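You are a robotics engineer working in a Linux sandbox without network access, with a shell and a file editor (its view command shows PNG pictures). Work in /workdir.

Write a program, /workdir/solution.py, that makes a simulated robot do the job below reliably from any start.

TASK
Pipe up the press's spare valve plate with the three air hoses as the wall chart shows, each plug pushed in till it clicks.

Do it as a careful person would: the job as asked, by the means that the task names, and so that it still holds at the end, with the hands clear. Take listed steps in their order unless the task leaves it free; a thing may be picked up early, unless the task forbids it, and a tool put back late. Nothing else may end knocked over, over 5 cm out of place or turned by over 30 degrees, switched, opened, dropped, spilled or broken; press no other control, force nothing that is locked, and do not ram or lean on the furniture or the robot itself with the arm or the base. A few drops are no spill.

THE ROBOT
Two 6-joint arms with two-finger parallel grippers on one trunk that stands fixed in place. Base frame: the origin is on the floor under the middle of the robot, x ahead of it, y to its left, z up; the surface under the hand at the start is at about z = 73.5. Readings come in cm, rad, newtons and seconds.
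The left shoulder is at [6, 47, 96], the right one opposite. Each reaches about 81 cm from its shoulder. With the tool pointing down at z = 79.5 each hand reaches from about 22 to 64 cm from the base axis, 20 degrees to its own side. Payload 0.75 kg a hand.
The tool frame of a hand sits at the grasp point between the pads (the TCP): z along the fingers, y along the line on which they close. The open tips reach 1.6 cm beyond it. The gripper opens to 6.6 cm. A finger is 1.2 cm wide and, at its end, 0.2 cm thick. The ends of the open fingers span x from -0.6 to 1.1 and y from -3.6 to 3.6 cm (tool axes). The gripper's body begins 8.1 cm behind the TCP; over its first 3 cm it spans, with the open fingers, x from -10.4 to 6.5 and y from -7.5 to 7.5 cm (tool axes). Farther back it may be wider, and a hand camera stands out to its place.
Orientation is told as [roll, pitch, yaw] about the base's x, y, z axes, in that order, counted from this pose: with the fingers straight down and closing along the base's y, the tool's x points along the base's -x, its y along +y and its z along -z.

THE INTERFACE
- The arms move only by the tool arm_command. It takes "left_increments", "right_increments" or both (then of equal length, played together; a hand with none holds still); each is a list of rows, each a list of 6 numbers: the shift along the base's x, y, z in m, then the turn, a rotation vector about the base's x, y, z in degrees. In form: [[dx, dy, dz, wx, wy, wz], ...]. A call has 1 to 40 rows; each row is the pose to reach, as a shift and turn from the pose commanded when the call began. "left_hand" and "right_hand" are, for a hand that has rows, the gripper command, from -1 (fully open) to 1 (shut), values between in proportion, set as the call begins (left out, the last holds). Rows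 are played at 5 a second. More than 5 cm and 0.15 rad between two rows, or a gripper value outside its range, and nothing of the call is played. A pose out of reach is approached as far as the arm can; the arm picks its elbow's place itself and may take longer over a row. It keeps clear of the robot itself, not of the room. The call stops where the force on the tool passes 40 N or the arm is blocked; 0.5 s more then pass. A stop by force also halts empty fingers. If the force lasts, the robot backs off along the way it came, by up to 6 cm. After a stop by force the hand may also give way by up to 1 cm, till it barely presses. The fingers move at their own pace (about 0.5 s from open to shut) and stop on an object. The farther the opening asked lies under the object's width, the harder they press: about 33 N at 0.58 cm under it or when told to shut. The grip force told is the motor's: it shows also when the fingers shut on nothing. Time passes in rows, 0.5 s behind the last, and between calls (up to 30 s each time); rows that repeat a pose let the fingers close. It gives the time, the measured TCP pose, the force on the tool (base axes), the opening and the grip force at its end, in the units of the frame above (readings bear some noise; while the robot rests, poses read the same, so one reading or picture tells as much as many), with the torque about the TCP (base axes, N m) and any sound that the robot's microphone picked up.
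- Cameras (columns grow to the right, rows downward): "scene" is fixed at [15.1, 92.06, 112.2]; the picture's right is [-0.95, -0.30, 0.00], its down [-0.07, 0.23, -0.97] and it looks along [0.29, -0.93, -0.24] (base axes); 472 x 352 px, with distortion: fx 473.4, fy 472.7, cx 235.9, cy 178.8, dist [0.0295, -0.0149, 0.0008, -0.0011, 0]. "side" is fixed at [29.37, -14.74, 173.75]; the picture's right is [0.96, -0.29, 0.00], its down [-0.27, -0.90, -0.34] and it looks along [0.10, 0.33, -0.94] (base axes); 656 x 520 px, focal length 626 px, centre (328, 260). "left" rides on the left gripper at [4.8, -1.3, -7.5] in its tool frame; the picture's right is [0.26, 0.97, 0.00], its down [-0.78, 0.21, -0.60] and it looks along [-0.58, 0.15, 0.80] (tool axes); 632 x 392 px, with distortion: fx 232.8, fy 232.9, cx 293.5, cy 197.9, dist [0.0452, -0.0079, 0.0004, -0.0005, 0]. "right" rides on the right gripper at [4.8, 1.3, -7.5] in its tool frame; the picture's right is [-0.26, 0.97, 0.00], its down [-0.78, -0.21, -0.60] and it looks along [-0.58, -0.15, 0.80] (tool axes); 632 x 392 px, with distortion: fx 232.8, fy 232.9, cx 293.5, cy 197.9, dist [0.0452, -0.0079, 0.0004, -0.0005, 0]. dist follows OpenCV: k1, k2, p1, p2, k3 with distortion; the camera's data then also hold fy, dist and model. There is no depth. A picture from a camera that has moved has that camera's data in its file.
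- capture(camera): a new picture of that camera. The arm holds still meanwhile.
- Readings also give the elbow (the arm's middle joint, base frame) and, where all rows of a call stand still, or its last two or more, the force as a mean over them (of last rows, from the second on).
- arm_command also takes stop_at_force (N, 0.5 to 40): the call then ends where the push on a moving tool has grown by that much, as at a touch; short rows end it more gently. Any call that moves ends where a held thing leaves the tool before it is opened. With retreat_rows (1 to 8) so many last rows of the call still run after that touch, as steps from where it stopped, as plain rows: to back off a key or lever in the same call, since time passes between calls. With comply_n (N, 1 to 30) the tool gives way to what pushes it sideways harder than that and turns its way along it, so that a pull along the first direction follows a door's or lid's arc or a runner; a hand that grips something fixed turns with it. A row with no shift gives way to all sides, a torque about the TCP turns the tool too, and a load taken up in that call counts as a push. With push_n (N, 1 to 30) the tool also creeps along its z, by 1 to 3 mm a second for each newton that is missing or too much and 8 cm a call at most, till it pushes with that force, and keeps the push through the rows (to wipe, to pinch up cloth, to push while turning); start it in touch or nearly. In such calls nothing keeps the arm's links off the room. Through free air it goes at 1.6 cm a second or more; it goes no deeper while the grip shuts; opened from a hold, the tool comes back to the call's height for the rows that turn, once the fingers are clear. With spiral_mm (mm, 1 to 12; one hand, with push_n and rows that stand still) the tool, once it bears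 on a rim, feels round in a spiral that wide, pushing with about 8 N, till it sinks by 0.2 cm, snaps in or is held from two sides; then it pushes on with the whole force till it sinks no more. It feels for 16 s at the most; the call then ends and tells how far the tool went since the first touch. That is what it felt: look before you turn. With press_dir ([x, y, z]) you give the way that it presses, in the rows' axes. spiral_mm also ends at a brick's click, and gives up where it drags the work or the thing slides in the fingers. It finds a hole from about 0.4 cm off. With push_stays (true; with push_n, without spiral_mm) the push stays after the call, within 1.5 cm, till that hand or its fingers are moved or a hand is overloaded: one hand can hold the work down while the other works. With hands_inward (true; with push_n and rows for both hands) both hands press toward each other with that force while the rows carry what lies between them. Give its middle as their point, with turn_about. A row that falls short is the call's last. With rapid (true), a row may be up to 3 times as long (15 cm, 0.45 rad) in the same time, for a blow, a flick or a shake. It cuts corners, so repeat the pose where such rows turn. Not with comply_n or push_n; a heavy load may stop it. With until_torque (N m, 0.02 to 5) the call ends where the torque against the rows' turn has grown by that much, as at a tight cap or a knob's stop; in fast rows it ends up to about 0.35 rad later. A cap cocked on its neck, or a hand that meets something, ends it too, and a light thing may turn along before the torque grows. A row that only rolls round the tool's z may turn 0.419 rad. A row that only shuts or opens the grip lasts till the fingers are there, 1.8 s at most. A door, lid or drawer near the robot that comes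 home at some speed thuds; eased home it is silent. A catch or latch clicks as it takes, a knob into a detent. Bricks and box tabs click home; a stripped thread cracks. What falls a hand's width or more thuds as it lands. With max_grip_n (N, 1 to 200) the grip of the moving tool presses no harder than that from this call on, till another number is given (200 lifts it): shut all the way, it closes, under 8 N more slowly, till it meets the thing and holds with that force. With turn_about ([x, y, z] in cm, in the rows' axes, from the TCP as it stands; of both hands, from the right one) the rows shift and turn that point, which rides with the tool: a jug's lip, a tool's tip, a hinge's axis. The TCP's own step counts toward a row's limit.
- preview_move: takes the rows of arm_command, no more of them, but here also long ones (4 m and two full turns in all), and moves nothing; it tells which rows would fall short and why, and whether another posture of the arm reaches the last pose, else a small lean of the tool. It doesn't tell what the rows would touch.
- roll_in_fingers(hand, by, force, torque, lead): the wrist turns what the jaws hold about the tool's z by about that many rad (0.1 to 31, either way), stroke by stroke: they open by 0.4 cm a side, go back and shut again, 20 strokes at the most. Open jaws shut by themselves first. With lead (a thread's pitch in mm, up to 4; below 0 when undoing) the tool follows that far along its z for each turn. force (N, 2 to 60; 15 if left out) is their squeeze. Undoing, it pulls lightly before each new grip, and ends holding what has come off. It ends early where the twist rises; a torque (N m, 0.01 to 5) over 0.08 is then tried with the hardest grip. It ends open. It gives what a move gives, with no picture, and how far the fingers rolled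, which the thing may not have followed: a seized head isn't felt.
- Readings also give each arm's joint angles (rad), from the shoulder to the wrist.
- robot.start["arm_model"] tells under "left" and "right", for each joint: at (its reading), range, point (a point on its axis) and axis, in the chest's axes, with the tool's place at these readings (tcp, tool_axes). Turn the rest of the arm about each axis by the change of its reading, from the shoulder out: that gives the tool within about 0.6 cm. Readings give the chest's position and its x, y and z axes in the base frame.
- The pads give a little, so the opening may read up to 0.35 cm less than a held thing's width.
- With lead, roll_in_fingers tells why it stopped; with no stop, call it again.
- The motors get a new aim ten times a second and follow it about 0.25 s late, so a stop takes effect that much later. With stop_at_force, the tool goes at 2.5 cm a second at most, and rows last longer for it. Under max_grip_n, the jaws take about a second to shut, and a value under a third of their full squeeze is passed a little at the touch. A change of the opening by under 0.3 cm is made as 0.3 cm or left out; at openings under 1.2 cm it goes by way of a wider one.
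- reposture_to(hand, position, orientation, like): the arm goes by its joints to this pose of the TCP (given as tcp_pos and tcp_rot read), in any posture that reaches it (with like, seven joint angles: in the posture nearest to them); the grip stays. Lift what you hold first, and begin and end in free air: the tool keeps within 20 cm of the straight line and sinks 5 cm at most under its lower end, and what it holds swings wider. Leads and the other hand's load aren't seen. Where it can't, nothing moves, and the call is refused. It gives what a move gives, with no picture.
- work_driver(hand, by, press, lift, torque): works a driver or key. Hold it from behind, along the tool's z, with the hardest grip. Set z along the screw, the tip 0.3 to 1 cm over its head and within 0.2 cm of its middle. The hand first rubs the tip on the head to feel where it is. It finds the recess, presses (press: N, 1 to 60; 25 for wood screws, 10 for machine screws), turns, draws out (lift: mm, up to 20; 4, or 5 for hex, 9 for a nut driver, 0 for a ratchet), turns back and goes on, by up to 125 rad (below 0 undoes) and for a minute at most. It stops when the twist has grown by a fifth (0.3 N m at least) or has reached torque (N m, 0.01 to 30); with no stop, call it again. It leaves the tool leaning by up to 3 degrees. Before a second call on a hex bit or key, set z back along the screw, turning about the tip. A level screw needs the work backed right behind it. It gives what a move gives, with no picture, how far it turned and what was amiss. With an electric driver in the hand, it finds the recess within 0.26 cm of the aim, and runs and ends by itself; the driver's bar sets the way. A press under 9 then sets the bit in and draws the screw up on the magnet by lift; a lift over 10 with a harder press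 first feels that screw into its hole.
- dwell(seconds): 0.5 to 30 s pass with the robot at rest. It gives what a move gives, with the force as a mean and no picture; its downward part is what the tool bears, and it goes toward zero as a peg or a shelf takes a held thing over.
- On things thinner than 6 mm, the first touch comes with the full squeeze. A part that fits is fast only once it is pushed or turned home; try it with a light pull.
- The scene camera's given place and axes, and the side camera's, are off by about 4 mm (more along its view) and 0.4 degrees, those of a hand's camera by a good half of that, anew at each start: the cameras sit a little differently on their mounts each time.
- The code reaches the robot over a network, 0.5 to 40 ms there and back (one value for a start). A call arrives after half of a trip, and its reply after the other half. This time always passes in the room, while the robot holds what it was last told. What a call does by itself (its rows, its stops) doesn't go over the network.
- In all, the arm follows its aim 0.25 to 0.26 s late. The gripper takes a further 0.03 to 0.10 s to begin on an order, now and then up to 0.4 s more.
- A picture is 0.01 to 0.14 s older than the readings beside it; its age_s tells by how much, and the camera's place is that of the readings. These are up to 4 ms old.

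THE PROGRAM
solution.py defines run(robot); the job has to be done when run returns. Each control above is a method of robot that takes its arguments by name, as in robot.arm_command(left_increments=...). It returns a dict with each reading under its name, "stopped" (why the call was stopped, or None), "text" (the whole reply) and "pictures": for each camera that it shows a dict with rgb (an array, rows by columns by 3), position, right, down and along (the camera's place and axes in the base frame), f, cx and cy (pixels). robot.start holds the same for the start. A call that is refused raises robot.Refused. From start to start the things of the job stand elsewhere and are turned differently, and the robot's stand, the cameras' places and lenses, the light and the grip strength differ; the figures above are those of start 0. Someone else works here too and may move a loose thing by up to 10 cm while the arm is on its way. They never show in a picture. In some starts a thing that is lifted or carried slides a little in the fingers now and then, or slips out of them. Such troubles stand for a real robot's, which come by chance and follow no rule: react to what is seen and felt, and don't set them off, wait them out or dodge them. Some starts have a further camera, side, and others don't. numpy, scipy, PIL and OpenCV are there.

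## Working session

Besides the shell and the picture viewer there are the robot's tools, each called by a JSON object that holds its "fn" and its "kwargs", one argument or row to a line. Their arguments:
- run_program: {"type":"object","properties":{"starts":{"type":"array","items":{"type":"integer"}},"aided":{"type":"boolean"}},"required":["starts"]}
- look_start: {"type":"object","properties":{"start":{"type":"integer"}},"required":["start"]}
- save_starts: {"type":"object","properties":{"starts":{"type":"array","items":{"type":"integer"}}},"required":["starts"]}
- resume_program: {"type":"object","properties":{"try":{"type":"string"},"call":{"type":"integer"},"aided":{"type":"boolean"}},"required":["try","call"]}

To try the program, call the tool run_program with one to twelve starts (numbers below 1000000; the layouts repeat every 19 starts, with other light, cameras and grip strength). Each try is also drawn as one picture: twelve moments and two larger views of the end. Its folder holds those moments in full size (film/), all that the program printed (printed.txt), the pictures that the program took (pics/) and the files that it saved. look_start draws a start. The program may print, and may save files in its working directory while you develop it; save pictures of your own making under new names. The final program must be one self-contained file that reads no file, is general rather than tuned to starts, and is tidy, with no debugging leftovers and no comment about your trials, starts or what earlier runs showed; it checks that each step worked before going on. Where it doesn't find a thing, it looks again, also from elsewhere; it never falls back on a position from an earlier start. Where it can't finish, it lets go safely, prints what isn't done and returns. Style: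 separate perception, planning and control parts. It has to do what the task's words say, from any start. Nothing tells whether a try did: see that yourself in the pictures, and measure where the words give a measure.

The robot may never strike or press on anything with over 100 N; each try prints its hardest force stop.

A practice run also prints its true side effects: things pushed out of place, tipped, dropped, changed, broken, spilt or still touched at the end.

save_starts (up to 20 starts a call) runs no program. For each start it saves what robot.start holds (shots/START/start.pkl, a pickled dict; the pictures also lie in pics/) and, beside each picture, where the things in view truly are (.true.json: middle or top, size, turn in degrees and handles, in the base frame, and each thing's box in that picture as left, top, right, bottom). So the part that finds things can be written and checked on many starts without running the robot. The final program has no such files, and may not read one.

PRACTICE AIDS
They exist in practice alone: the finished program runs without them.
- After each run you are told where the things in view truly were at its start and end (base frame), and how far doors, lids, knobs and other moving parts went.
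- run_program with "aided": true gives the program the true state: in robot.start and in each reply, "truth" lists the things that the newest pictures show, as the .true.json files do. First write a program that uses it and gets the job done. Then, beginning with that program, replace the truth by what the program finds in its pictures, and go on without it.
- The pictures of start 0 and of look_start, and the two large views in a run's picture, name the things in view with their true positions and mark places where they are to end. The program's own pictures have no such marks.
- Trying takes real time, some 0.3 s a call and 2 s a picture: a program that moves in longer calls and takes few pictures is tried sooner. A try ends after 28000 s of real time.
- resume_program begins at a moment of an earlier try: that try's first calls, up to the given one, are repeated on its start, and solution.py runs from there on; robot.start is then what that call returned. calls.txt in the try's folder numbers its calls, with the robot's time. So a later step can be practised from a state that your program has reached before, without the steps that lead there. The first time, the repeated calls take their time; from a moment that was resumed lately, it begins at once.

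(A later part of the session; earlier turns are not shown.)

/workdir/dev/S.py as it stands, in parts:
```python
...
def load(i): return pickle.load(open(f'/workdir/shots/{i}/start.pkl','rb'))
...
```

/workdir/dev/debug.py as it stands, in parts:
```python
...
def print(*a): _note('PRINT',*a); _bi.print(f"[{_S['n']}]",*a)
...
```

```bash
cd /workdir; cat src/g_job.py
```

```text
# ======================================================================================
# Control: taking, carrying and pushing home a plug
# ======================================================================================

class Setback(Exception):
    """A step did not work out; the hand is empty or has to be emptied, and the job goes on afresh."""


class Snag(Setback):
    """A hose in tow has caught on something."""


class Hand:
    """The skills of one arm. `seated` holds the ports that have their plugs; `hold` is a plug's pose in the tool."""
    SNAG_FORCE = 24

    def __init__(self, arm, seated):
        self.arm, self.seated = arm, seated
        self.colour = self.hold = None

    def seated_plugs(self):
        return [port_pose(port, 0, HOME_DEPTH) for port in self.seated]

    def look(self):
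        return self.arm.look(self.seated_plugs())

    def mask_seated(self, picture):
        picture.hidden |= plug_cover(picture, self.seated_plugs())
        return picture

    def go(self, *goals, **options):
        if not self.arm.move(*goals, **options):
            raise Setback(f"the {self.arm.name} arm was stopped: {self.arm.stopped}")

    def haul(self, *goals):
        """Goes through the poses with a hose in tow, and stops if it catches."""
        self.arm.relax()
        if not self.arm.move(*goals, stop_at_force=self.SNAG_FORCE):
            raise Snag(f"the {self.arm.name} arm was stopped with a hose in tow: {self.arm.stopped}")

    def pinch(self, tool):
        """Sets the fingertips on the table at a pose close by, eases off and shuts them."""
        arm = self.arm
        self.go(tool.moved(-0.1 * Z), pace=1.0, contact=True)
        if arm.pose.p[2] > tool.p[2] + 0.12:
            self.go(tool.moved(-0.1 * Z), pace=1.0, contact=True)
        for _ in range(2):
            if arm.relax() and arm.grip(0.0):
                break

    def sight(self, plug, within):
        """Finds a plug anew from where the hand is."""
        found = [other for other in find_plugs([self.mask_seated(self.look())], plug.colour, (plug.sleeve, within + 0.6))
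                 if other.sureness > 0.3 and np.linalg.norm(other.sleeve - plug.sleeve) < within]
        if not found:
            raise Setback(f"the {plug.colour} plug is not where it was seen")
        return max(found, key=lambda other: other.sureness - 0.1 * np.linalg.norm(other.sleeve - plug.sleeve))

    def pick(self, move):
        """Comes down on a plug in stages, looking after each, and lifts it a little."""
        arm, plug, grasp = self.arm, move.plug, move.grasp

        def target(place=GRIP_PLACE):
            tool = grasp_pose(plug.pose, grasp.tilt, grasp.skew, place)
            if arm.strain(tool, slack=True) == np.inf or clearance(tool, 3.3) < 0.2:
                raise Setback(f"the {plug.colour} plug lies out of reach")
            return tool

        self.go(backed(target(), LOOK_BACK), **arm.grip_option(3.4))
        plug = self.sight(plug, 5.0)
        if move.place is None:
            grasp = min(direct_grasp([arm], plug.pose, move.port), Grasp(99, arm, grasp.tilt, grasp.skew))
        self.go(backed(target(), 5.0))
        plug = self.sight(plug, 2.0)
        _, opening, place = min(
            (crowding(plug.picture, plug.pose @ Pose(p=place * X), opening, 2 * RADIUS)
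             + 0.03 * (3.4 - opening) + 0.05 * abs(place - GRIP_PLACE), opening, place)
            for opening in (3.4, 2.8, 2.3) for place in GRIP_PLACE + np.array([-0.5, -0.25, 0, 0.25, 0.5]))
        self.go(backed(target(place), 2.2), pace=1.5, **arm.grip_option(opening))
        plug = self.sight(plug, 1.2)
        self.pinch(target(place))
        self.colour, self.hold = plug.colour, centred(arm.pose.inv() @ plug.pose)
        self.check_grip()
        self.go(arm.pose.moved(2.5 * Z), pace=1.2)
        self.check_hold()

    def drag(self, move):
        """Takes a hose at the move's handle and draws it low over the table to the move's place."""
        arm, grasp = self.arm, move.grasp
        start, end = (grasp_pose(spot, grasp.tilt, grasp.skew, 0.0) for spot in (move.handle, move.place))
        for distance in (LOOK_BACK, 5.0, 2.2):
            self.go(backed(start, distance), **arm.grip_option(3.0))
            self.look()
        try:
            self.pinch(start)
            if not 0.2 < arm.width < 1.0:
                raise Setback(f"the fingers do not hold the {move.plug.colour} hose alone")
            self.haul(start.moved(0.8 * Z), end.moved(0.8 * Z))
        finally:
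            self.let_go()

    def check_grip(self):
        if not 1.1 < self.arm.width < 1.6:
            raise Setback(f"the fingers do not hold the {self.colour} plug alone")

    def check_hold(self):
        """Looks where the hand is, and how the plug sits in it."""
        arm = self.arm
        self.check_grip()
        for _ in range(2):
            picture = arm.look([*self.seated_plugs(), arm.pose @ self.hold])
            picture.camera = arm.mount
            picture.hidden = finger_mask(picture, arm.mount, arm.width, (-arm.side,))
            hold = find_held(picture, self.colour, self.hold)
            if hold:
                self.hold = centred(hold, exactly=False)
                return
        raise Setback(f"the {self.colour} plug does not show between the fingers")

    def tip_from(self, port):
        return (self.arm.pose @ self.hold)(TIP_END * X) - port_point(port)

    def bring(self, port, roll, depth, lift=0.0, **options):
        self.go(port_pose(port, roll, depth, lift) @ self.hold.inv(), **options)

    def best_roll(self, port):
        cost, roll = plan_insertion(self.arm, port, self.hold)
        if cost == np.inf or not sits_well(self.hold):
            raise Setback(f"the {self.colour} plug sits badly in the fingers")
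        return roll

    def carry(self, port, corner):
        """Lifts the plug over the other hoses and takes it by way of the corner to before its port."""
        arm = self.arm
        start, end = arm.pose @ self.hold, port_pose(port, self.best_roll(port), -4.5, 3.0)
        lifted = start.moved(max(0.0, CARRY_HEIGHT - start.p[2]) * Z)
        ways = [lifted.moved(share * (corner - lifted.p), start.to(end)[3:] * 0.6) for share in (1, 0.6, 0.3)]
        ways = [way for way in ways if arm.strain(way @ self.hold.inv()) < 4][:1]
        self.haul(*(pose @ self.hold.inv() for pose in (lifted, *ways, end)))
        self.check_hold()

    def insert(self, port):
        for _ in range(3):
            roll = self.best_roll(port)
            self.line_up(port, roll)
            if self.enter(port, roll) and self.push_home(port, roll):
                return self.let_go()
            self.draw_back(port, roll)
        raise Setback(f"the {self.colour} plug did not click into {port}")

    def line_up(self, port, roll):
        """Creeps up to the port, looking after each step."""
        for depth, lift in ((-2.6, 0.8), (-1.7, 0.0), (-1.0, 0.0), (-0.55, 0.0)):
            self.bring(port, roll, depth, lift, pace=1.0)
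            self.check_hold()
        for _ in range(4):
            tip = self.tip_from(port)
            if np.hypot(*tip[1:]) < 0.1:
                break
            self.bring(port, roll, min(tip[0] + 0.12, -0.2), pace=1.0)
            self.check_hold()

    def enter(self, port, roll):
        """Puts the tip into the bore; false if it stays on the rim."""
        arm = self.arm
        arm.clicked = False
        if not sits_well(self.hold) or clearance(port_pose(port, roll, HOME_DEPTH) @ self.hold.inv(), 1.5) < 0.1:
            return False
        for depth in (0.05, 0.5):
            self.bring(port, roll, depth, pace=0.3, contact=True)
        for _ in range(3):
            if self.tip_from(port)[0] < 0.3:
                arm.nudge(np.zeros(6), 2.5 * X, port_point(port))
        self.check_hold()
        return self.tip_from(port)[0] > 0.2

    def push_home(self, port, roll):
        """Pushes in small steps till the plug clicks, and keeps it on the port's axis by sight."""
        arm = self.arm
        track = (port_pose(port, roll, 0.0) @ self.hold.inv()).moved(np.clip(self.tip_from(port), -0.1, 0.1))

        def push():
            effort = np.clip((35 - np.linalg.norm(arm.force)) / 4, -1, 1)
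            stray = arm.pose.to(track) * [0, 1, 1, 1, 1, 1]
            return arm.nudge(0.7 * stray + np.r_[0.04 * effort * X, 0, 0, 0], 0.8 * effort * X, port_point(port))

        for _ in range(20):
            clicked = arm.clicked
            stopped = not (push() and push())
            self.check_hold()
            if clicked or stopped or (self.tip_from(port)[0] > HOME_DEPTH - 0.12 and arm.force[0] < -22):
                break
        return self.tip_from(port)[0] > HOME_DEPTH - (0.3 if arm.clicked else 0.12)

    def inspect(self, colour, port, tilt):
        """Looks closely at a plug in its port, and pushes it home if it stands proud."""
        arm, hold, depth = self.arm, nominal_hold(tilt), HOME_DEPTH
        _, roll = plan_insertion(arm, port, hold)
        for distance in (7.0, 4.5, 2.2):
            self.go(backed(port_pose(port, roll, depth) @ hold.inv(), distance), **arm.grip_option(3.2))
            depth = find_in_port(self.look(), colour, port)
            if depth is None:
                raise Setback(f"no {colour} plug shows in {port}")
            if depth > HOME_DEPTH - 0.1:
                return self.go(backed(arm.pose, 7.0 - distance))
        self.go(port_pose(port, roll, depth) @ hold.inv(), pace=1.0, contact=True)
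        self.colour, self.hold, arm.clicked = colour, hold, False
        try:
            arm.grip(0.0)
            self.check_hold()
            if not self.push_home(port, roll):
                raise Setback(f"the {colour} plug does not go home in {port}")
        finally:
            self.let_go()

    def draw_back(self, port, roll):
        self.arm.relax()
        self.go(self.arm.pose.moved(-1.6 * X), pace=0.4)
        self.bring(port, roll, -3.5, 1.2, pace=1.0)
        self.check_hold()

    def let_go(self):
        self.arm.relax()
        self.arm.grip(2.8)
        self.colour = self.hold = None
        self.retreat()

    def retreat(self):
        arm = self.arm
        arm.move(backed(arm.pose, 3.5), backed(arm.pose, 6.0).moved(4 * Z), pace=1.5)

    def put_down(self, place=None):
        """Lays what the fingers hold on the table, at the given pose of the plug or about where it is."""
        arm = self.arm
        plug = arm.pose @ self.hold
        latched = any(np.linalg.norm(self.tip_from(port) - HOME_DEPTH * X) < 0.35 for port in PORTS)
        if arm.width > 0.3 and not latched:
            if place is None:
                if plug.p[0] > -5 and plug.p[2] > 3:
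                    arm.relax()
                    arm.move(arm.pose.moved(-3.0 * X), pace=0.6)
                place = plug_pose([min(plug.p[0], -10.0), plug.p[1], RADIUS], plug.R[:, 0] * [1, 1, 0])
            tool = place @ self.hold.inv()
            tool = tool.moved(max(0.1, 0.1 - tool(hand_points(1.5))[:, 2].min()) * Z)
            height = max(arm.pose.p[2], tool.p[2] + (6.0 if np.linalg.norm((place.p - plug.p)[:2]) > 2 else 0.0))
            arm.relax()
            if not arm.move(*(pose.moved((height - pose.p[2]) * Z) for pose in (arm.pose, tool)),
                            stop_at_force=self.SNAG_FORCE):
                tool = arm.pose.moved((tool.p[2] - arm.pose.p[2] + 0.3) * Z)
            arm.move(tool.moved(1.0 * Z), pace=1.5)
            arm.move(tool, pace=1.0, contact=True)
        self.let_go()

    def recover(self):
        """Empties the hand and takes it up off the hoses."""
        if self.hold:
            self.put_down()
        elif self.arm.pose.p[2] < 10:
            self.retreat()

    def hover(self, place, heading, tilt):
        """Goes with open fingers to a pose high over the table, or as near to it as is easy for the arm."""
        arm = self.arm
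        shifts = np.array(list(itertools.product((0, 4, 8), arm.side * np.arange(-6, 31, 2), (0, -4, -8))))
        poses = [Pose(tool_axes(arm.side * heading, tilt), place + shift) for shift in shifts]
        costs = np.array([arm.strain(pose) for pose in poses]) + 0.2 * np.linalg.norm(shifts * [2, 1, 1], axis=1)
        if costs.min() < np.inf:
            arm.move(poses[costs.argmin()], pace=4.0, **arm.grip_option(arm.FULL_OPENING))

    def park(self):
        shoulder = self.arm.calibration.to_work(self.arm.kinematics.shoulder)
        self.hover([-22, shoulder[1] - self.arm.side * 12, 32], 0, 0)


def centred(hold, exactly=True):
    """A plug's pose in the tool frame with its y towards the tool's; flat pads also centre and align it."""
    keep = [1, 0 if exactly else 1, 1]
    axis = unit(hold.R[:, 0] * keep)
    up = unit(np.cross(axis, Y * np.sign(hold.R[1, 1])))
    return Pose(np.c_[axis, np.cross(up, axis), up], hold.p * keep)


# ======================================================================================
# The job
# ======================================================================================

TABLE_HEIGHT = 73.5
MAX_STEPS = 36
# Views over the table: the left and the right hand's place, how far they turn inward, and their tilt.
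VIEWS = [([-29, 13, 36], [-29, -15, 36], -15, 10), ([-24, 24, 30], [-24, -8, 30], -15, -5),
         ([-24, 4, 28], [-24, -27, 28], 0, 0)]


def fixed_pictures(robot):
    """Pictures of the fixed cameras: those of the start, then new ones with the hands out of the way."""
    names = [name for name in ("scene", "side") if name in robot.start["pictures"]]
    yield [Picture(robot.start["pictures"][name]) for name in names]
    for _ in range(2):
        robot.arm_command(**{name + "_increments": [[0, side * 0.03 * k, 0.005 * k, 0, 0, 0] for k in range(1, 5)]
                             for name, side in (("left", 1), ("right", -1))})
        yield [Picture(robot.capture(camera=name)["pictures"][name]) for name in names]


def find_work_frame(robot):
    """The transform from the base frame to the work frame, and the pictures in which the plate was found."""
    for pictures in fixed_pictures(robot):
        for height in TABLE_HEIGHT + np.array([0, -4, 4, -8, 8]):
            found = [(*find_plate(picture, height), picture) for picture in pictures]
            found = [(plate, fit, picture) for plate, fit, picture in found if fit.agreeing > 80 and fit.share > 0.4]
            for plate, _, picture in found:
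                picture.camera = plate.inv() @ picture.reported
            if found:
                plate = max(found, key=lambda result: result[1].agreeing)[0]
                return Pose(turn(Z * rotvec(plate.R)[2]), plate.p).inv(), [picture for _, _, picture in found]
    return None, []


class Job:
    def __init__(self, robot, to_work, fixed):
        self.fixed, self.chart = fixed, None
        self.seated, self.inspected = set(), set()
        self.failures, self.shifts = [], []
        self.hands = {arm: Hand(arm, self.seated) for arm in (Arm(robot, name, to_work) for name in ("left", "right"))}

    def ports(self):
        return [(colour, port) for colour, ports in self.chart.items() for port in ports]

    def missing(self, colour):
        return [port for port in self.chart[colour] if port not in self.seated]

    def view(self, left, right, heading, tilt):
        """Brings both hands over the table, the one with the freer way first, and takes their pictures."""
        hands, places = list(self.hands.values()), (left, right)
        for k in sorted((0, 1), key=lambda k: -abs(places[k][1] - hands[1 - k].arm.pose.p[1])):
            hands[k].hover(places[k], heading, tilt)
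        pictures = [hand.look() for hand in hands]
        self.chart = self.chart or read_chart(pictures + self.fixed)
        if self.chart:
            self.check_ports(pictures)
        return [hand.mask_seated(picture) for hand, picture in zip(hands, pictures)]

    def check_ports(self, pictures):
        """Notes which of the ports in view have their plugs."""
        for colour, port in self.ports():
            sleeve = port_pose(port, 0, HOME_DEPTH)(np.outer([SHOULDER[0], RIM[0]], X))
            views = [picture for picture in pictures if picture.shows(picture.pixels(sleeve)).all()]
            if any(find_in_port(picture, colour, port) is not None for picture in views):
                self.seated.add(port)
            elif views:
                self.seated.discard(port)

    def survey(self):
        """Looks from one view after another till the chart is read and all loose plugs show."""
        pictures, plugs = [], []
        for view in VIEWS:
            pictures += self.view(*view)
            if self.chart:
                plugs = [plug for colour in self.chart for plug in self.loose_plugs(pictures, colour)]
                if sum(plug.sureness > 0.5 for plug in plugs) == len(PORTS) - len(self.seated):
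                    break
        if not self.chart:
            raise Setback("the wall chart can't be read")
        return plugs, pictures

    def loose_plugs(self, pictures, colour):
        plugs = [plug for plug in find_plugs(pictures, colour) if plug.sureness > 0.3] if self.missing(colour) else []
        for plug in plugs:
            plug.failures, plug.shifts = (sum(other == colour and np.linalg.norm(point - plug.sleeve) < within
                                              for other, point in record)
                                          for record, within in ((self.failures, 2.0), (self.shifts, 6.0)))
        return sorted(plugs, key=lambda plug: 0.15 * plug.failures - plug.sureness)[:len(self.missing(colour))]

    def take_hand(self, arm):
        """The hand of that arm, with the other one out of its way."""
        next(hand for other, hand in self.hands.items() if other is not arm).park()
        return self.hands[arm]

    def make_move(self, plugs, pictures):
        planner = Planner(list(self.hands), self.chart, self.seated, plugs, pictures)
        move = next(filter(None, planner.moves()), None)
        if move is None:
            raise Setback("no loose plug shows that can be reached")
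        hand, plug = self.take_hand(move.grasp.arm), move.plug
        self.inspected.clear()
        self.failures.append((plug.colour, plug.sleeve))
        if move.handle:
            hand.drag(move)
        elif move.place:
            hand.pick(move)
            hand.put_down(move.place)
        else:
            hand.pick(move)
            try:
                hand.carry(move.port, planner.corner(plug.pose.p, port_point(move.port)))
            except Snag:
                self.failures.append((plug.colour, plug.sleeve))
                hand.put_down(plug.pose)
                raise
            hand.insert(move.port)
            self.seated.add(move.port)
            self.failures.pop()
        if move.place:
            self.shifts.append((plug.colour, move.landing))

    def inspect(self):
        """Checks from close by that every plug is right home."""
        hand = None
        for colour, port in sorted(self.ports(), key=lambda pair: -PORTS[pair[1]]):
            if port not in self.inspected:
                grasp = min(Grasp(arm.insertion_cost(port, tilt) + abs(tilt - 20) / 20, arm, tilt)
                            for arm in self.hands for tilt in TILTS)
                if hand is not self.hands[grasp.arm]:
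                    hand = self.take_hand(grasp.arm)
                hand.inspect(colour, port, grasp.tilt)
                self.inspected.add(port)

    def run(self):
        for _ in range(MAX_STEPS):
            try:
                plugs, pictures = self.survey()
                if len(self.seated) < len(PORTS):
                    self.make_move(plugs, pictures)
                else:
                    self.inspect()
                    break
            except Setback as setback:
                print(setback)
                for hand in self.hands.values():
                    hand.recover()
        for hand in self.hands.values():
            hand.park()
        self.report()

    def report(self):
        empty, doubtful = set(PORTS) - self.seated, self.seated - self.inspected
        if empty:
            print(f"Not done: no plug is in {', '.join(sorted(empty))}.")
        elif doubtful:
            print(f"Not sure that the plug is right home in {', '.join(sorted(doubtful))}.")
        else:
            print("All six plugs are home.")


def run(robot):
    to_work, fixed = find_work_frame(robot)
    if to_work is None:
        print("Not done: the valve plate was not found, and no hose is plugged in.")
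    else:
        Job(robot, to_work, fixed).run()
```

```bash
cd /workdir; cat dev/debug.py dev/build.sh dev/R.py dev/u24.py dev/u19.py dev/sum.sh dev/ed.py; ls; ls dev
```

```text
# ---- development hooks
import pickle as _pk, time as _tm, traceback as _tb, builtins as _bi
np.set_printoptions(precision=2,suppress=True,linewidth=200)
_L=[]; _T=[]; _S={'last':None,'n':0,'pic':0,'phase':''}
def _note(*a): _T.append(f"[{_S['n']:3d}] "+' '.join(str(x) for x in a))
def print(*a): _note('PRINT',*a); _bi.print(f"[{_S['n']}]",*a)
class _Rec:
    def __init__(s,r):
        s.r=r; s.start=r.start; s.Refused=r.Refused; _S['last']=r.start
        if r.start.get('time_s',0)>0:
            _bi.print(list(r.start),list(r.start['pictures']))
            s.start=dict(r.start); s.start.update(r.arm_command(left_increments=[[0]*6]*3,right_increments=[[0]*6]*3,left_hand=-1,right_hand=-1)); s.start['pictures']={}
            for c in('scene','side','left','right'):
                try: s.start['pictures'][c]=r.capture(camera=c)['pictures'][c]
                except r.Refused: pass
    def __getattr__(s,k):
        f=getattr(s.r,k)
        def g(**kw):
            _S['n']+=1; out=f(**kw)
            if k=='arm_command': _S['last']=out
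            if out.get('stopped') or out.get('heard'): _note('   >>',out.get('stopped'),out.get('heard'))
            return out
        return g
def _truth(hand):
    T=[t for t in _S['last'].get('truth') or [] if t['name']==f'{hand.colour} hose plug']
    if not T: return None
    p=np.array(_S['last'][hand.arm.name+'_tcp_pos']); t=min(T,key=lambda t:np.linalg.norm(t['centre']-p)); c=np.array(t['centre']); c[2]=(c[2]+np.mean(t['foot_top_z']))/2
    return np.r_[c-_S['off'],wrap(t['yaw']+90),t['tilt']-90]
def _state(hand):
    a=hand.arm; o=f'tcp {a.pose.p} F {a.force} w {a.width}'
    if hand.hold is not None:
        P=a.pose@hand.hold; e=np.r_[P.p,heading_of(P.R[:,0]),np.degrees(np.arcsin(P.R[2,0]))]; o=f'plug {e} F {a.force.round(1)} w {a.width}'; t=_truth(hand)
        if t is not None: o+=f' true {t}'
    return o
def _wrap(cls,name,after=None,before=None):
    f=getattr(cls,name)
    def g(s,*a,**k):
        if before: before(s,*a,**k)
        r=f(s,*a,**k)
        if after: after(s,r,*a,**k)
        return r
    setattr(cls,name,g)
def _job(s,r,*a):
    p=a[1].inv().p; _S['off']=np.array([round((p[0]-.7)/5)*5+.78,round((p[1]+1)/5)*5-1,73.5]); _S['job']=s; _note('plate',p)
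_wrap(Job,'__init__',_job)
_lc=locate_camera
def locate_camera(*a):
    _S['fit']=_lc(*a); return _S['fit']
def _look(s,r,*a,**k):
    s.fit=_S['fit']
    _L.append(dict(kind='look',n=_S['n'],arm=s.name,cam=(r.camera.R,r.camera.p),mount=(s.mount.R,s.mount.p),width=s.width,fit=s.fit and (s.fit.change,s.fit.agreeing,s.fit.share),truth=_S['last'].get('truth'),off=_S['off'],hold=(h:=_S['job'].hands[s]).hold and (h.hold.R,h.hold.p),colour=h.colour,seated=[(p.R,p.p) for p in h.seated_plugs()]))
    if not s.fit: _note('   no plate fit')
_wrap(Arm,'look',_look)
def _cmd0(s,aims,**k): _S['pre']=(s.joints.copy(),s.lag.copy(),s.force.copy())
def _cmd(s,r,aims,**k):
    h=_S['job'].hands[s]; _L.append(dict(kind='cmd',n=_S['n'],arm=s.name,pre=_S['pre'],aim=aims[-1],joints=s.joints.copy(),force=s.force.copy(),phase=_S['phase'],heard=s.clicked,J=s.calibration.jacobian(s.joints),tcp=s.pose.p,truth=_truth(h) if h.colour else None))
_wrap(Arm,'command',_cmd,_cmd0)
_wrap(Arm,'nudge',lambda s,r,*a:_note('    press',_state(_S['job'].hands[s]),s.clicked or ''))
_wrap(Job,'survey',lambda s,r,*a,**k:_note('survey',len(r[1]),'/'.join(sorted(s.seated)),' '.join('%s(%.1f %.1f %.1f|%d %d|%.2f)'%(p.colour[0],*p.pose.p,p.heading,np.degrees(np.arcsin(p.pose.R[2,0])),p.sureness) for p in r[0])))
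_wrap(Hand,'pick',lambda s,r,*a,**k:_note('  picked',_state(s)),lambda s,m:_note('PICK',m.plug.colour,m.plug.pose.p,round(m.plug.heading),m.grasp.arm.name,'tilt',m.grasp.tilt,'skew',m.grasp.skew,'cost %.1f'%m.grasp.cost,'->',m.port,m.place and (m.place.p,round(heading_of(m.place.R[:,0])))))
_wrap(Hand,'drag',None,lambda s,m:_note('DRAG',m.plug.colour,m.plug.pose.p,m.grasp.arm.name,'tilt',m.grasp.tilt,'skew',m.grasp.skew,'cost %.1f'%m.grasp.cost,m.handle.p,round(heading_of(m.handle.R[:,0])),'->',m.place.p,round(heading_of(m.place.R[:,0]))))
_fp=find_in_port
def find_in_port(pic,col,port):
    d=_fp(pic,col,port)
    if pic.camera.p[2]<26: _note('   DEPTH',port,d and round(d-HOME_DEPTH,2),[round(t['centre'][0]-_S['off'][0]+1.18,2) for t in _S['last'].get('truth') or [] if t['name']==col+' hose plug' and abs(t['centre'][1]-_S['off'][1]-PORTS[port])<1])
    return d
_wrap(Arm,'__init__',lambda s,r,*a:_note('mount',s.mount.p,s.mount_share))
_wrap(Hand,'sight',lambda s,r,*a:_note('   sight',r.pose.p,'%.0f %.0f'%(r.heading,np.degrees(np.arcsin(r.pose.R[2,0]))),'sure %.2f'%r.sureness,'tcp',s.arm.pose.p,'crowd %.2f'%crowding(r.picture,r.pose@Pose(p=GRIP_PLACE*X),3.4,1.5)))
_wrap(Arm,'grip',lambda s,r,o:_note('   grip',o,'tcp',s.pose.p,'F',s.force,'w',s.width))
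_wrap(Hand,'check_hold',lambda s,r,*a:_note('   hold',s.hold.p,'%.1f'%np.degrees(np.arctan2(s.hold.R[2,0],-s.hold.R[0,0])),_state(s),s.arm.fit and s.arm.fit.agreeing))
def _ph(n): return lambda s,*a,**k:_S.update(phase=n)
_wrap(Hand,'insert',None,lambda s,p:_note('INSERT',p,plan_insertion(s.arm,p,s.hold)))
_wrap(Hand,'enter',lambda s,r,*a:_note('   enter',r,_state(s)),_ph('enter'))
_wrap(Hand,'push_home',lambda s,r,*a:(_note('   home',r),_S.update(phase='')),_ph('push'))
_wrap(Hand,'put_down',None,lambda s,p=None:_note('PUT'))
_run=run
def run(robot):
    t=_tm.process_time()
    try: _run(_Rec(robot))
    except Exception: print(_tb.format_exc()[-900:])
    _note('cpu',_tm.process_time()-t)
    open('notes.txt','w').write('\n'.join(_T)+'\n'); _pk.dump(_L,open('log.pkl','wb'))
#!/bin/bash
cd /workdir; cat src/[a-z]_*.py > solution.py
[ "$1" = final ] || cat dev/debug.py >> solution.py
python -m py_compile solution.py
from S import *
import os
def looks(run):
    d=f'/workdir/runs/{run}'; L=[l for l in pickle.load(open(d+'/log.pkl','rb')) if l['kind']=='look']
    F=sorted(f for f in os.listdir(d+'/pics') if f.endswith(('left.png','right.png')) and not f.startswith('000'))
    F.sort(key=lambda f:int(f.split('_')[0]))
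    for l,f in zip(L,F): l['file']=d+'/pics/'+f
    return L
def pic(l):
    data=json.load(open(l['file'][:-3]+'json')); data['rgb']=cv2.imread(l['file'])[:,:,::-1]
    P=Picture(data); P.camera=Pose(*l['cam']); P.hidden=finger_mask(P,Pose(*l['mount']),l['width'])|plug_cover(P,[Pose(*p) for p in l['seated']]); return P
def tplugs(l):
    out=[]
    for t in l['truth'] or []:
        if 'plug' in t['name']:
            c=np.array(t['centre'])-l['off']
            if c[0]<-2.5: out.append((t['name'].split()[0],c,wrap(t['yaw']+90),t['tilt']-90))
    return out
from R import *
import sys
L={l['n']:l for l in looks(sys.argv[1])}; ims=[]
for n in sys.argv[2:]:
    l=L[int(n)]; P=pic(l); e=plate_edges(P.camera.p); px=P.pixels(e.point); P.hidden=finger_mask(P,Pose(*l['mount']),l['width']); print(n,l['fit'] and (l['fit'][0].round(2),l['fit'][1:]))
    ims.append(dots(show(P),px[P.shows(px)]))
cv2.imwrite('/workdir/v/a.png',grid(ims,2))
from R import *
import sys
last=None
for l in looks(sys.argv[1]):
    for t in l['truth'] or []:
        if t['name']==sys.argv[2]+' hose plug':
            c=np.array(t['centre'])-l['off']
            if abs(c[1]-float(sys.argv[3]))<1 and c[0]>-3:
                v=(round(c[0],1),t['yaw'],t['tilt'])
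                if v!=last: print(l['n'],c,t['yaw'],t['tilt'],end=' | '); last=v
#!/bin/bash
# usage: sum.sh run-number [pattern]
cd /workdir/runs; for d in $1_start*; do echo "== $d"; grep -E "${2:-survey|PICK|PRINT|home|stopped|enter False|cpu}" $d/notes.txt | sed -E 's/stopped in row.*hand\): //; s/ +/ /g; s/np.float64//g' | cut -c1-${3:-190}; done
def sub(p,*pairs):
    s=open(p).read()
    for a,b in zip(pairs[::2],pairs[1::2]):
        assert s.count(a)==1,(p,a,s.count(a))
        s=s.replace(a,b)
    open(p,'w').write(s)
def between(p,a,b,new):
    s=open(p).read(); i=s.index(a); j=s.index(b,i); open(p,'w').write(s[:i]+new+s[j:])
__pycache__
dev
pics
runs
shots
solution.py
src
start0
v
R.py
S.py
__pycache__
base0.py
build.sh
common.py
debug.py
ed.py
fingercal.py
kin.py
lay.py
mk.sh
mm.py
mont.py
platecal.py
plates.pkl
src_013
sum.sh
t1.py
t10.py
t11.py
t12.py
t2.py
t3.py
t4.py
t5.py
t6.py
t7.py
t8.py
t9.py
u1.py
u10.py
u11.py
u12.py
u13.py
u14.py
u15.py
u16.py
u17.py
u18.py
u19.py
u2.py
u20.py
u21.py
u22.py
u23.py
u24.py
u3.py
u4.py
u5.py
u6.py
u7.py
u8.py
u9.py
```

```bash
cd /workdir/dev; python u24.py 016_start35 401 403 405 412; sed -n '/^\[38[0-9]\]/,$p' ../runs/016_start35/notes.txt | sed -E 's/ +/ /g' | cut -c1-200 | grep -v press | head -60
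```

```text
401 (array([ 0.37, -0.04, -0.53,  0.  ,  0.02, -0.01]), (53, np.float64(0.5520833333333334)))
403 (array([ 0.2 , -0.05, -0.2 ,  0.  ,  0.  ,  0.01]), (47, np.float64(0.4845360824742268)))
405 (array([ 0.13, -0.03, -0.01, -0.  ,  0.  ,  0.01]), (37, np.float64(0.4457831325301205)))
412 None
[380] grip 2.8 tcp [-2.27 1.97 5.7 ] F [ 2.5 -3.3 -0.1] w 2.85
[385] survey 2 A/B/CAP/OUT/P y(-14.6 -17.1 0.7|-62 -4|0.87)
[386] PICK yellow [-14.57 -17.06 0.74] -62 right tilt 20 skew 0 cost 1.4 -> ROD None
[388] no plate fit
[388] sight [-14.06 -17.11 0.77] -65 0 sure 1.00 tcp [-16.51 -13.93 11.06] crowd 0.00
[390] no plate fit
[390] sight [-14.03 -16.96 1.08] -65 -0 sure 1.00 tcp [-15.01 -14.98 6.94] crowd 0.00
[392] no plate fit
[392] sight [-13.94 -16.97 1.11] -65 1 sure 1.00 tcp [-14.61 -15.64 4.21] crowd 0.00
[396] grip 0.0 tcp [-14.56 -16.16 2.51] F [-3.99 -6.6 1.2 ] w 1.26
[398] no plate fit
[398] hold [-0.85 -0.03 1.5 ] 15.9 plug [-14.33 -17.26 2.89 -65.23 0.42] F [-0.1 -0.3 -4.5] w 1.26 true [-15.18 -17.5 2.4 -65. 0. ] None
[398] picked plug [-14.33 -17.26 2.89 -65.23 0.42] F [-0.1 -0.3 -4.5] w 1.26 true [-15.18 -17.5 2.4 -65. 0. ]
[401] hold [-0.89 -0.03 1.53] 14.5 plug [ -6.7 -17.57 6.65 -0.5 -2.73] F [ 9.7 9. -3.6] w 1.26 true [ -8.18 -17.6 6.72 -1. -3. ] 53
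[401] INSERT ROD (np.float64(0.94548211158424), 10)
[403] hold [-0.89 -0.03 1.54] 15.3 plug [ -4.92 -17.95 6.15 0.87 0.43] F [-1.9 -1.7 2.4] w 1.26 true [ -6.58 -17.9 6.4 2. 1. ] 47
[405] hold [-0.91 -0.03 1.55] 14.0 plug [ -4.49 -18.23 4.11 0.65 1.2 ] F [-9. -7.2 3. ] w 1.26 true [ -6.28 -18.1 4.3 1. 0. ] 37
[407] hold [-0.92 -0.04 1.58] 13.7 plug [ -3.65 -17.9 4.25 0.13 0.7 ] F [-10.8 -7.7 2.2] w 1.26 true [ -5.48 -17.7 4.57 -1. -1. ] 41
[409] hold [-0.9 -0.03 1.55] 14.3 plug [ -3.15 -18.02 4.43 0.42 -0.75] F [-10.9 -6. 0.9] w 1.26 true [ -4.98 -17.8 4.8 -1. -2. ] 38
[412] no plate fit
[412] hold [-0.89 -0.02 1.55] 14.5 plug [ -2.2 -18.14 4.35 -0.09 -0.11] F [-10.2 -7.9 2.2] w 1.26 true [ -3.88 -17.9 4.68 -1. -1. ] None
[412] enter True plug [ -2.2 -18.14 4.35 -0.09 -0.11] F [-10.2 -7.9 2.2] w 1.26 true [ -3.88 -17.9 4.68 -1. -1. ]
[415] no plate fit
[415] hold [-0.89 -0.02 1.54] 14.4 plug [ -1.57 -18.08 4.55 -0.19 0.69] F [-1.4 -0. 2.6] w 1.26 true [ -3.28 -17.8 4.82 -1. 0. ] None
[418] no plate fit
[418] hold [-0.89 -0.02 1.53] 14.1 plug [ -1.57 -18.21 4.33 -0.35 0.61] F [-10.3 -8.4 1.7] w 1.26 true [ -3.18 -18. 4.57 -1. -1. ] None
[421] hold [-0.9 -0.02 1.55] 13.5 plug [ -1.08 -18.19 4.28 0.64 1.23] F [-11.3 -8.2 1.2] w 1.26 true [ -2.88 -18. 4.72 -1. -1. ] 30
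[424] hold [-0.89 -0.02 1.55] 13.7 plug [ -0.73 -18.21 4.2 0.35 1.2 ] F [-12. -8.7 2.2] w 1.26 true [ -2.58 -17.9 4.7 -1. -1. ] 31
[427] no plate fit
[427] hold [-0.9 -0.02 1.56] 13.5 plug [ -0.65 -18.19 4.15 -0.05 0.77] F [-14.7 -8.7 -0.1] w 1.26 true [ -2.38 -17.9 4.6 -2. -2. ] None
[430] no plate fit
[430] hold [-0.88 -0.02 1.54] 13.8 plug [ -0.46 -18.22 4.11 -0.29 0.69] F [-10.5 -6.5 -0.4] w 1.26 true [ -2.18 -17.9 4.57 -2. -1. ] None
[433] no plate fit
[433] hold [-0.9 -0.02 1.55] 13.4 plug [ -0.47 -18.25 4.12 0.28 0.97] F [-17.3 -10.4 -3.2] w 1.26 true [ -2.18 -18. 4.6 -1. -1. ] None
[436] no plate fit
[436] hold [-0.87 -0.02 1.52] 14.1 plug [ -0.45 -18.21 4.2 -0.28 0.2 ] F [-11.2 -5.6 -2.5] w 1.26 true [ -2.18 -18. 4.6 -2. -2. ] None
[439] no plate fit
[439] hold [-0.88 -0.02 1.55] 13.8 plug [ -0.28 -18.27 4.18 0.17 0.88] F [-12.8 -5.8 -5.9] w 1.26 true [ -1.98 -18. 4.6 -1. -2. ] None
[442] no plate fit
[442] hold [-0.85 -0.01 1.58] 15.8 plug [ -0.21 -18.26 4.25 0.59 -1.42] F [-18.5 -10.4 -5.5] w 1.26 true [ -1.88 -18. 4.62 -2. -3. ] None
[445] no plate fit
[445] hold [-0.84 -0.02 1.57] 16.5 plug [ -0.17 -18.22 4.25 0.12 -2.07] F [-18.7 -9.1 -1.6] w 1.26 true [ -1.88 -18. 4.62 -3. -4. ] None
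[448] no plate fit
[448] hold [-0.84 -0.03 1.59] 16.3 plug [ -0.14 -18.2 4.23 -0.18 -1.95] F [-24.8 -12.6 -2.4] w 1.26 true [ -1.88 -18. 4.62 -3. -4. ] None
[448] home True
[450] grip 2.8 tcp [ -1.36 -18.47 5.64] F [-2.1 -2.2 -0.4] w 2.76
[455] survey 2 A/B/CAP/OUT/P/ROD 
[458] DEPTH OUT 0.02 [np.float64(0.0)]
[461] DEPTH P 0.04 [np.float64(0.0)]
[464] DEPTH A 0.02 [np.float64(0.0)]
[467] DEPTH B 0.03 [np.float64(0.0)]
[470] DEPTH CAP -0.2 [np.float64(-0.2)]
[472] DEPTH CAP -0.2 [np.float64(-0.2)]
[474] DEPTH CAP -0.21 [np.float64(-0.2)]
[476] grip 0.0 tcp [-2.8 -7.79 5.32] F [-4.3 3.8 2.8] w 1.35
[477] hold [-0.55 -0.01 1.66] 39.5 plug [-1.31 -7.96 4.4 -0.9 0.87] F [-4.3 3.8 2.8] w 1.35 true [-1.38 -8. 4.5 -1. 0. ] 114
[480] hold [-0.56 -0. 1.67] 39.0 plug [-1.27 -8.02 4.43 0.3 0.33] F [-9. 6.3 4.5] w 1.35 true [-1.38 -8. 4.53 1. -1. ] 109
[483] hold [-0.55 0. 1.66] 39.1 plug [-1.27 -8.04 4.42 0.68 0.44] F [-9.2 3.1 5.1] w 1.32 true [-1.38 -8. 4.53 1. 0. ] 111
[486] hold [-0.55 0. 1.66] 39.1 plug [-1.24 -8.03 4.42 0.5 0.44] F [-9.9 0.9 4.6] w 1.32 true [-1.38 -8. 4.53 1. 0. ] 110
[489] hold [-0.56 0. 1.66] 39.0 plug [-1.22 -8.02 4.43 0.84 0.06] F [-16. 9.4 2.1] w 1.32 true [-1.38 -8. 4.53 1. -1. ] 109
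```

View /workdir/v/a.png

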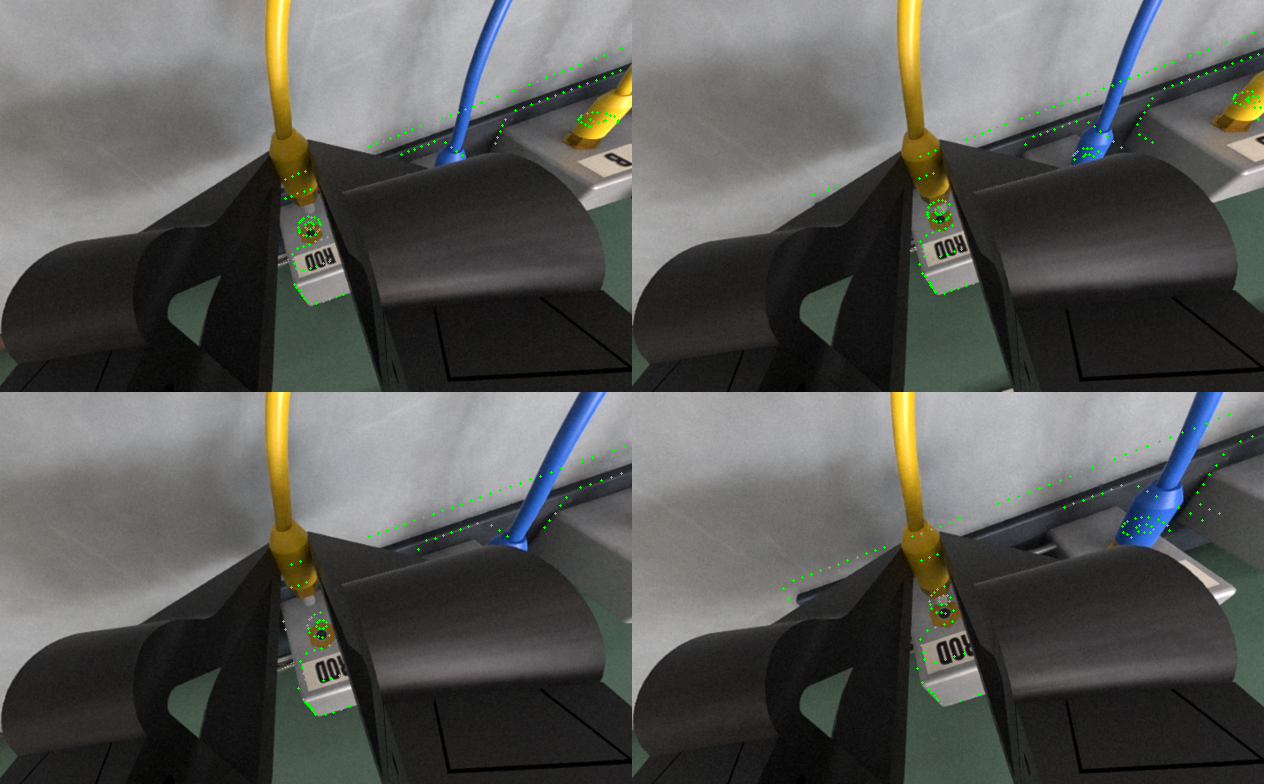

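```bash
cd /workdir/dev; cat S.py; cat > w1.py <<'E'
from R import *
import glob
rows=[]
for d in sorted(glob.glob('/workdir/runs/016_*')):
    run=d.split('/')[-1]
    for l in pickle.load(open(d+'/log.pkl','rb')):
        if l['kind']!='look': continue
        f=l['fit']; z=l['cam'][1][2]; x=l['cam'][1][0]
        kind='survey' if z>26 else ('held' if l['hold'] and z>0 and l['cam'][1][0]>-12 else 'pick')
        rows.append((run,l['n'],l['arm'],kind,f[1] if f else 0,f[2] if f else 0,np.linalg.norm(f[0][:3]) if f else 0,np.degrees(np.linalg.norm(f[0][3:])) if f else 0))
for k in('survey','pick','held'):
    R_=[r for r in rows if r[3]==k]; s=np.array([r[5] for r in R_]); a=np.array([r[4] for r in R_])
    print(k,len(R_),'share hist',np.histogram(s,[0,.01,.45,.5,.55,.6,.65,.7,.75,.8,.85,.9,1.01])[0],'agree pct',np.percentile(a[s>0],[1,5,25,50]))
    print('  shift',np.percentile([r[6] for r in R_],[50,90,99,100]),'turn',np.percentile([r[7] for r in R_],[50,90,99,100]))
for r in rows:
    if 0<r[5]<0.68: print(r[0][4:],r[1],r[2],r[3],r[4],'%.2f %.2f %.1f'%r[5:])
E
python w1.py | head -120
```

```text
import glob,pickle,json,time
for _f in sorted(glob.glob('/workdir/src/[a-z]_*.py')): exec(compile(open(_f).read(),_f,'exec'))
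np.set_printoptions(precision=2,suppress=True,linewidth=180)
def load(i): return pickle.load(open(f'/workdir/shots/{i}/start.pkl','rb'))
def truth(i):
    out={}
    for c in('side','scene','left','right'):
        for t in json.load(open(f'/workdir/shots/{i}/pics/000_{c}.true.json'))['things']:
            if 'plug' in t['name']: out[tuple(t['centre'])]=t
    return list(out.values())
def tplate(p): return np.array([round((p[0]-.7)/5)*5+.78,round((p[1]+1)/5)*5-1,73.5])
def show(P,s=1): return cv2.resize(np.clip(P.rgb[:,:,::-1],0,255).astype(np.uint8),None,fx=s,fy=s,interpolation=cv2.INTER_CUBIC)
def dots(im,uv,s=1,col=(0,255,0),r=1):
    for u in uv: cv2.circle(im,tuple(np.rint((u+.5)*s-.5).astype(int).tolist()),r,col,-1)
    return im
def grid(ims,cols):
    h=max(i.shape[0] for i in ims); w=max(i.shape[1] for i in ims); rows=-(-len(ims)//cols); W=np.zeros((rows*h,cols*w,3),np.uint8)
    for k,i in enumerate(ims): W[k//cols*h:k//cols*h+i.shape[0],k%cols*w:k%cols*w+i.shape[1]]=i
    return W
survey 248 share hist [  0   0   0   0   0   0   0   0   0  12 140  96] agree pct [ 72.75 146.05 198.75 244.  ]
  shift [0.06 0.36 1.38 2.07] turn [0.18 0.65 4.02 6.71]
pick 768 share hist [ 83   1   1   0   1   2   0   2   2   6  17 653] agree pct [ 29.84  44.    81.   111.  ]
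  shift [0.04 0.12 0.51 0.9 ] turn [0.16 0.38 0.76 1.44]
held 1118 share hist [  11    3    1    0    0    0    0    0    0    0    0 1103] agree pct [48.  54.  73.5 98. ]
  shift [0.02 0.04 0.07 0.25] turn [0.05 0.12 0.21 0.63]
start35 401 right pick 53 0.55 0.65 1.4
start35 403 right pick 47 0.48 0.29 0.7
start35 405 right pick 37 0.45 0.14 0.5
start35 407 right held 41 0.48 0.21 0.4
start35 409 right held 38 0.45 0.13 0.3
start35 421 right held 30 0.41 0.25 0.6
start35 424 right held 31 0.41 0.09 0.4
start45 377 right pick 49 0.63 0.51 1.4
start45 379 right pick 42 0.62 0.43 1.0
```

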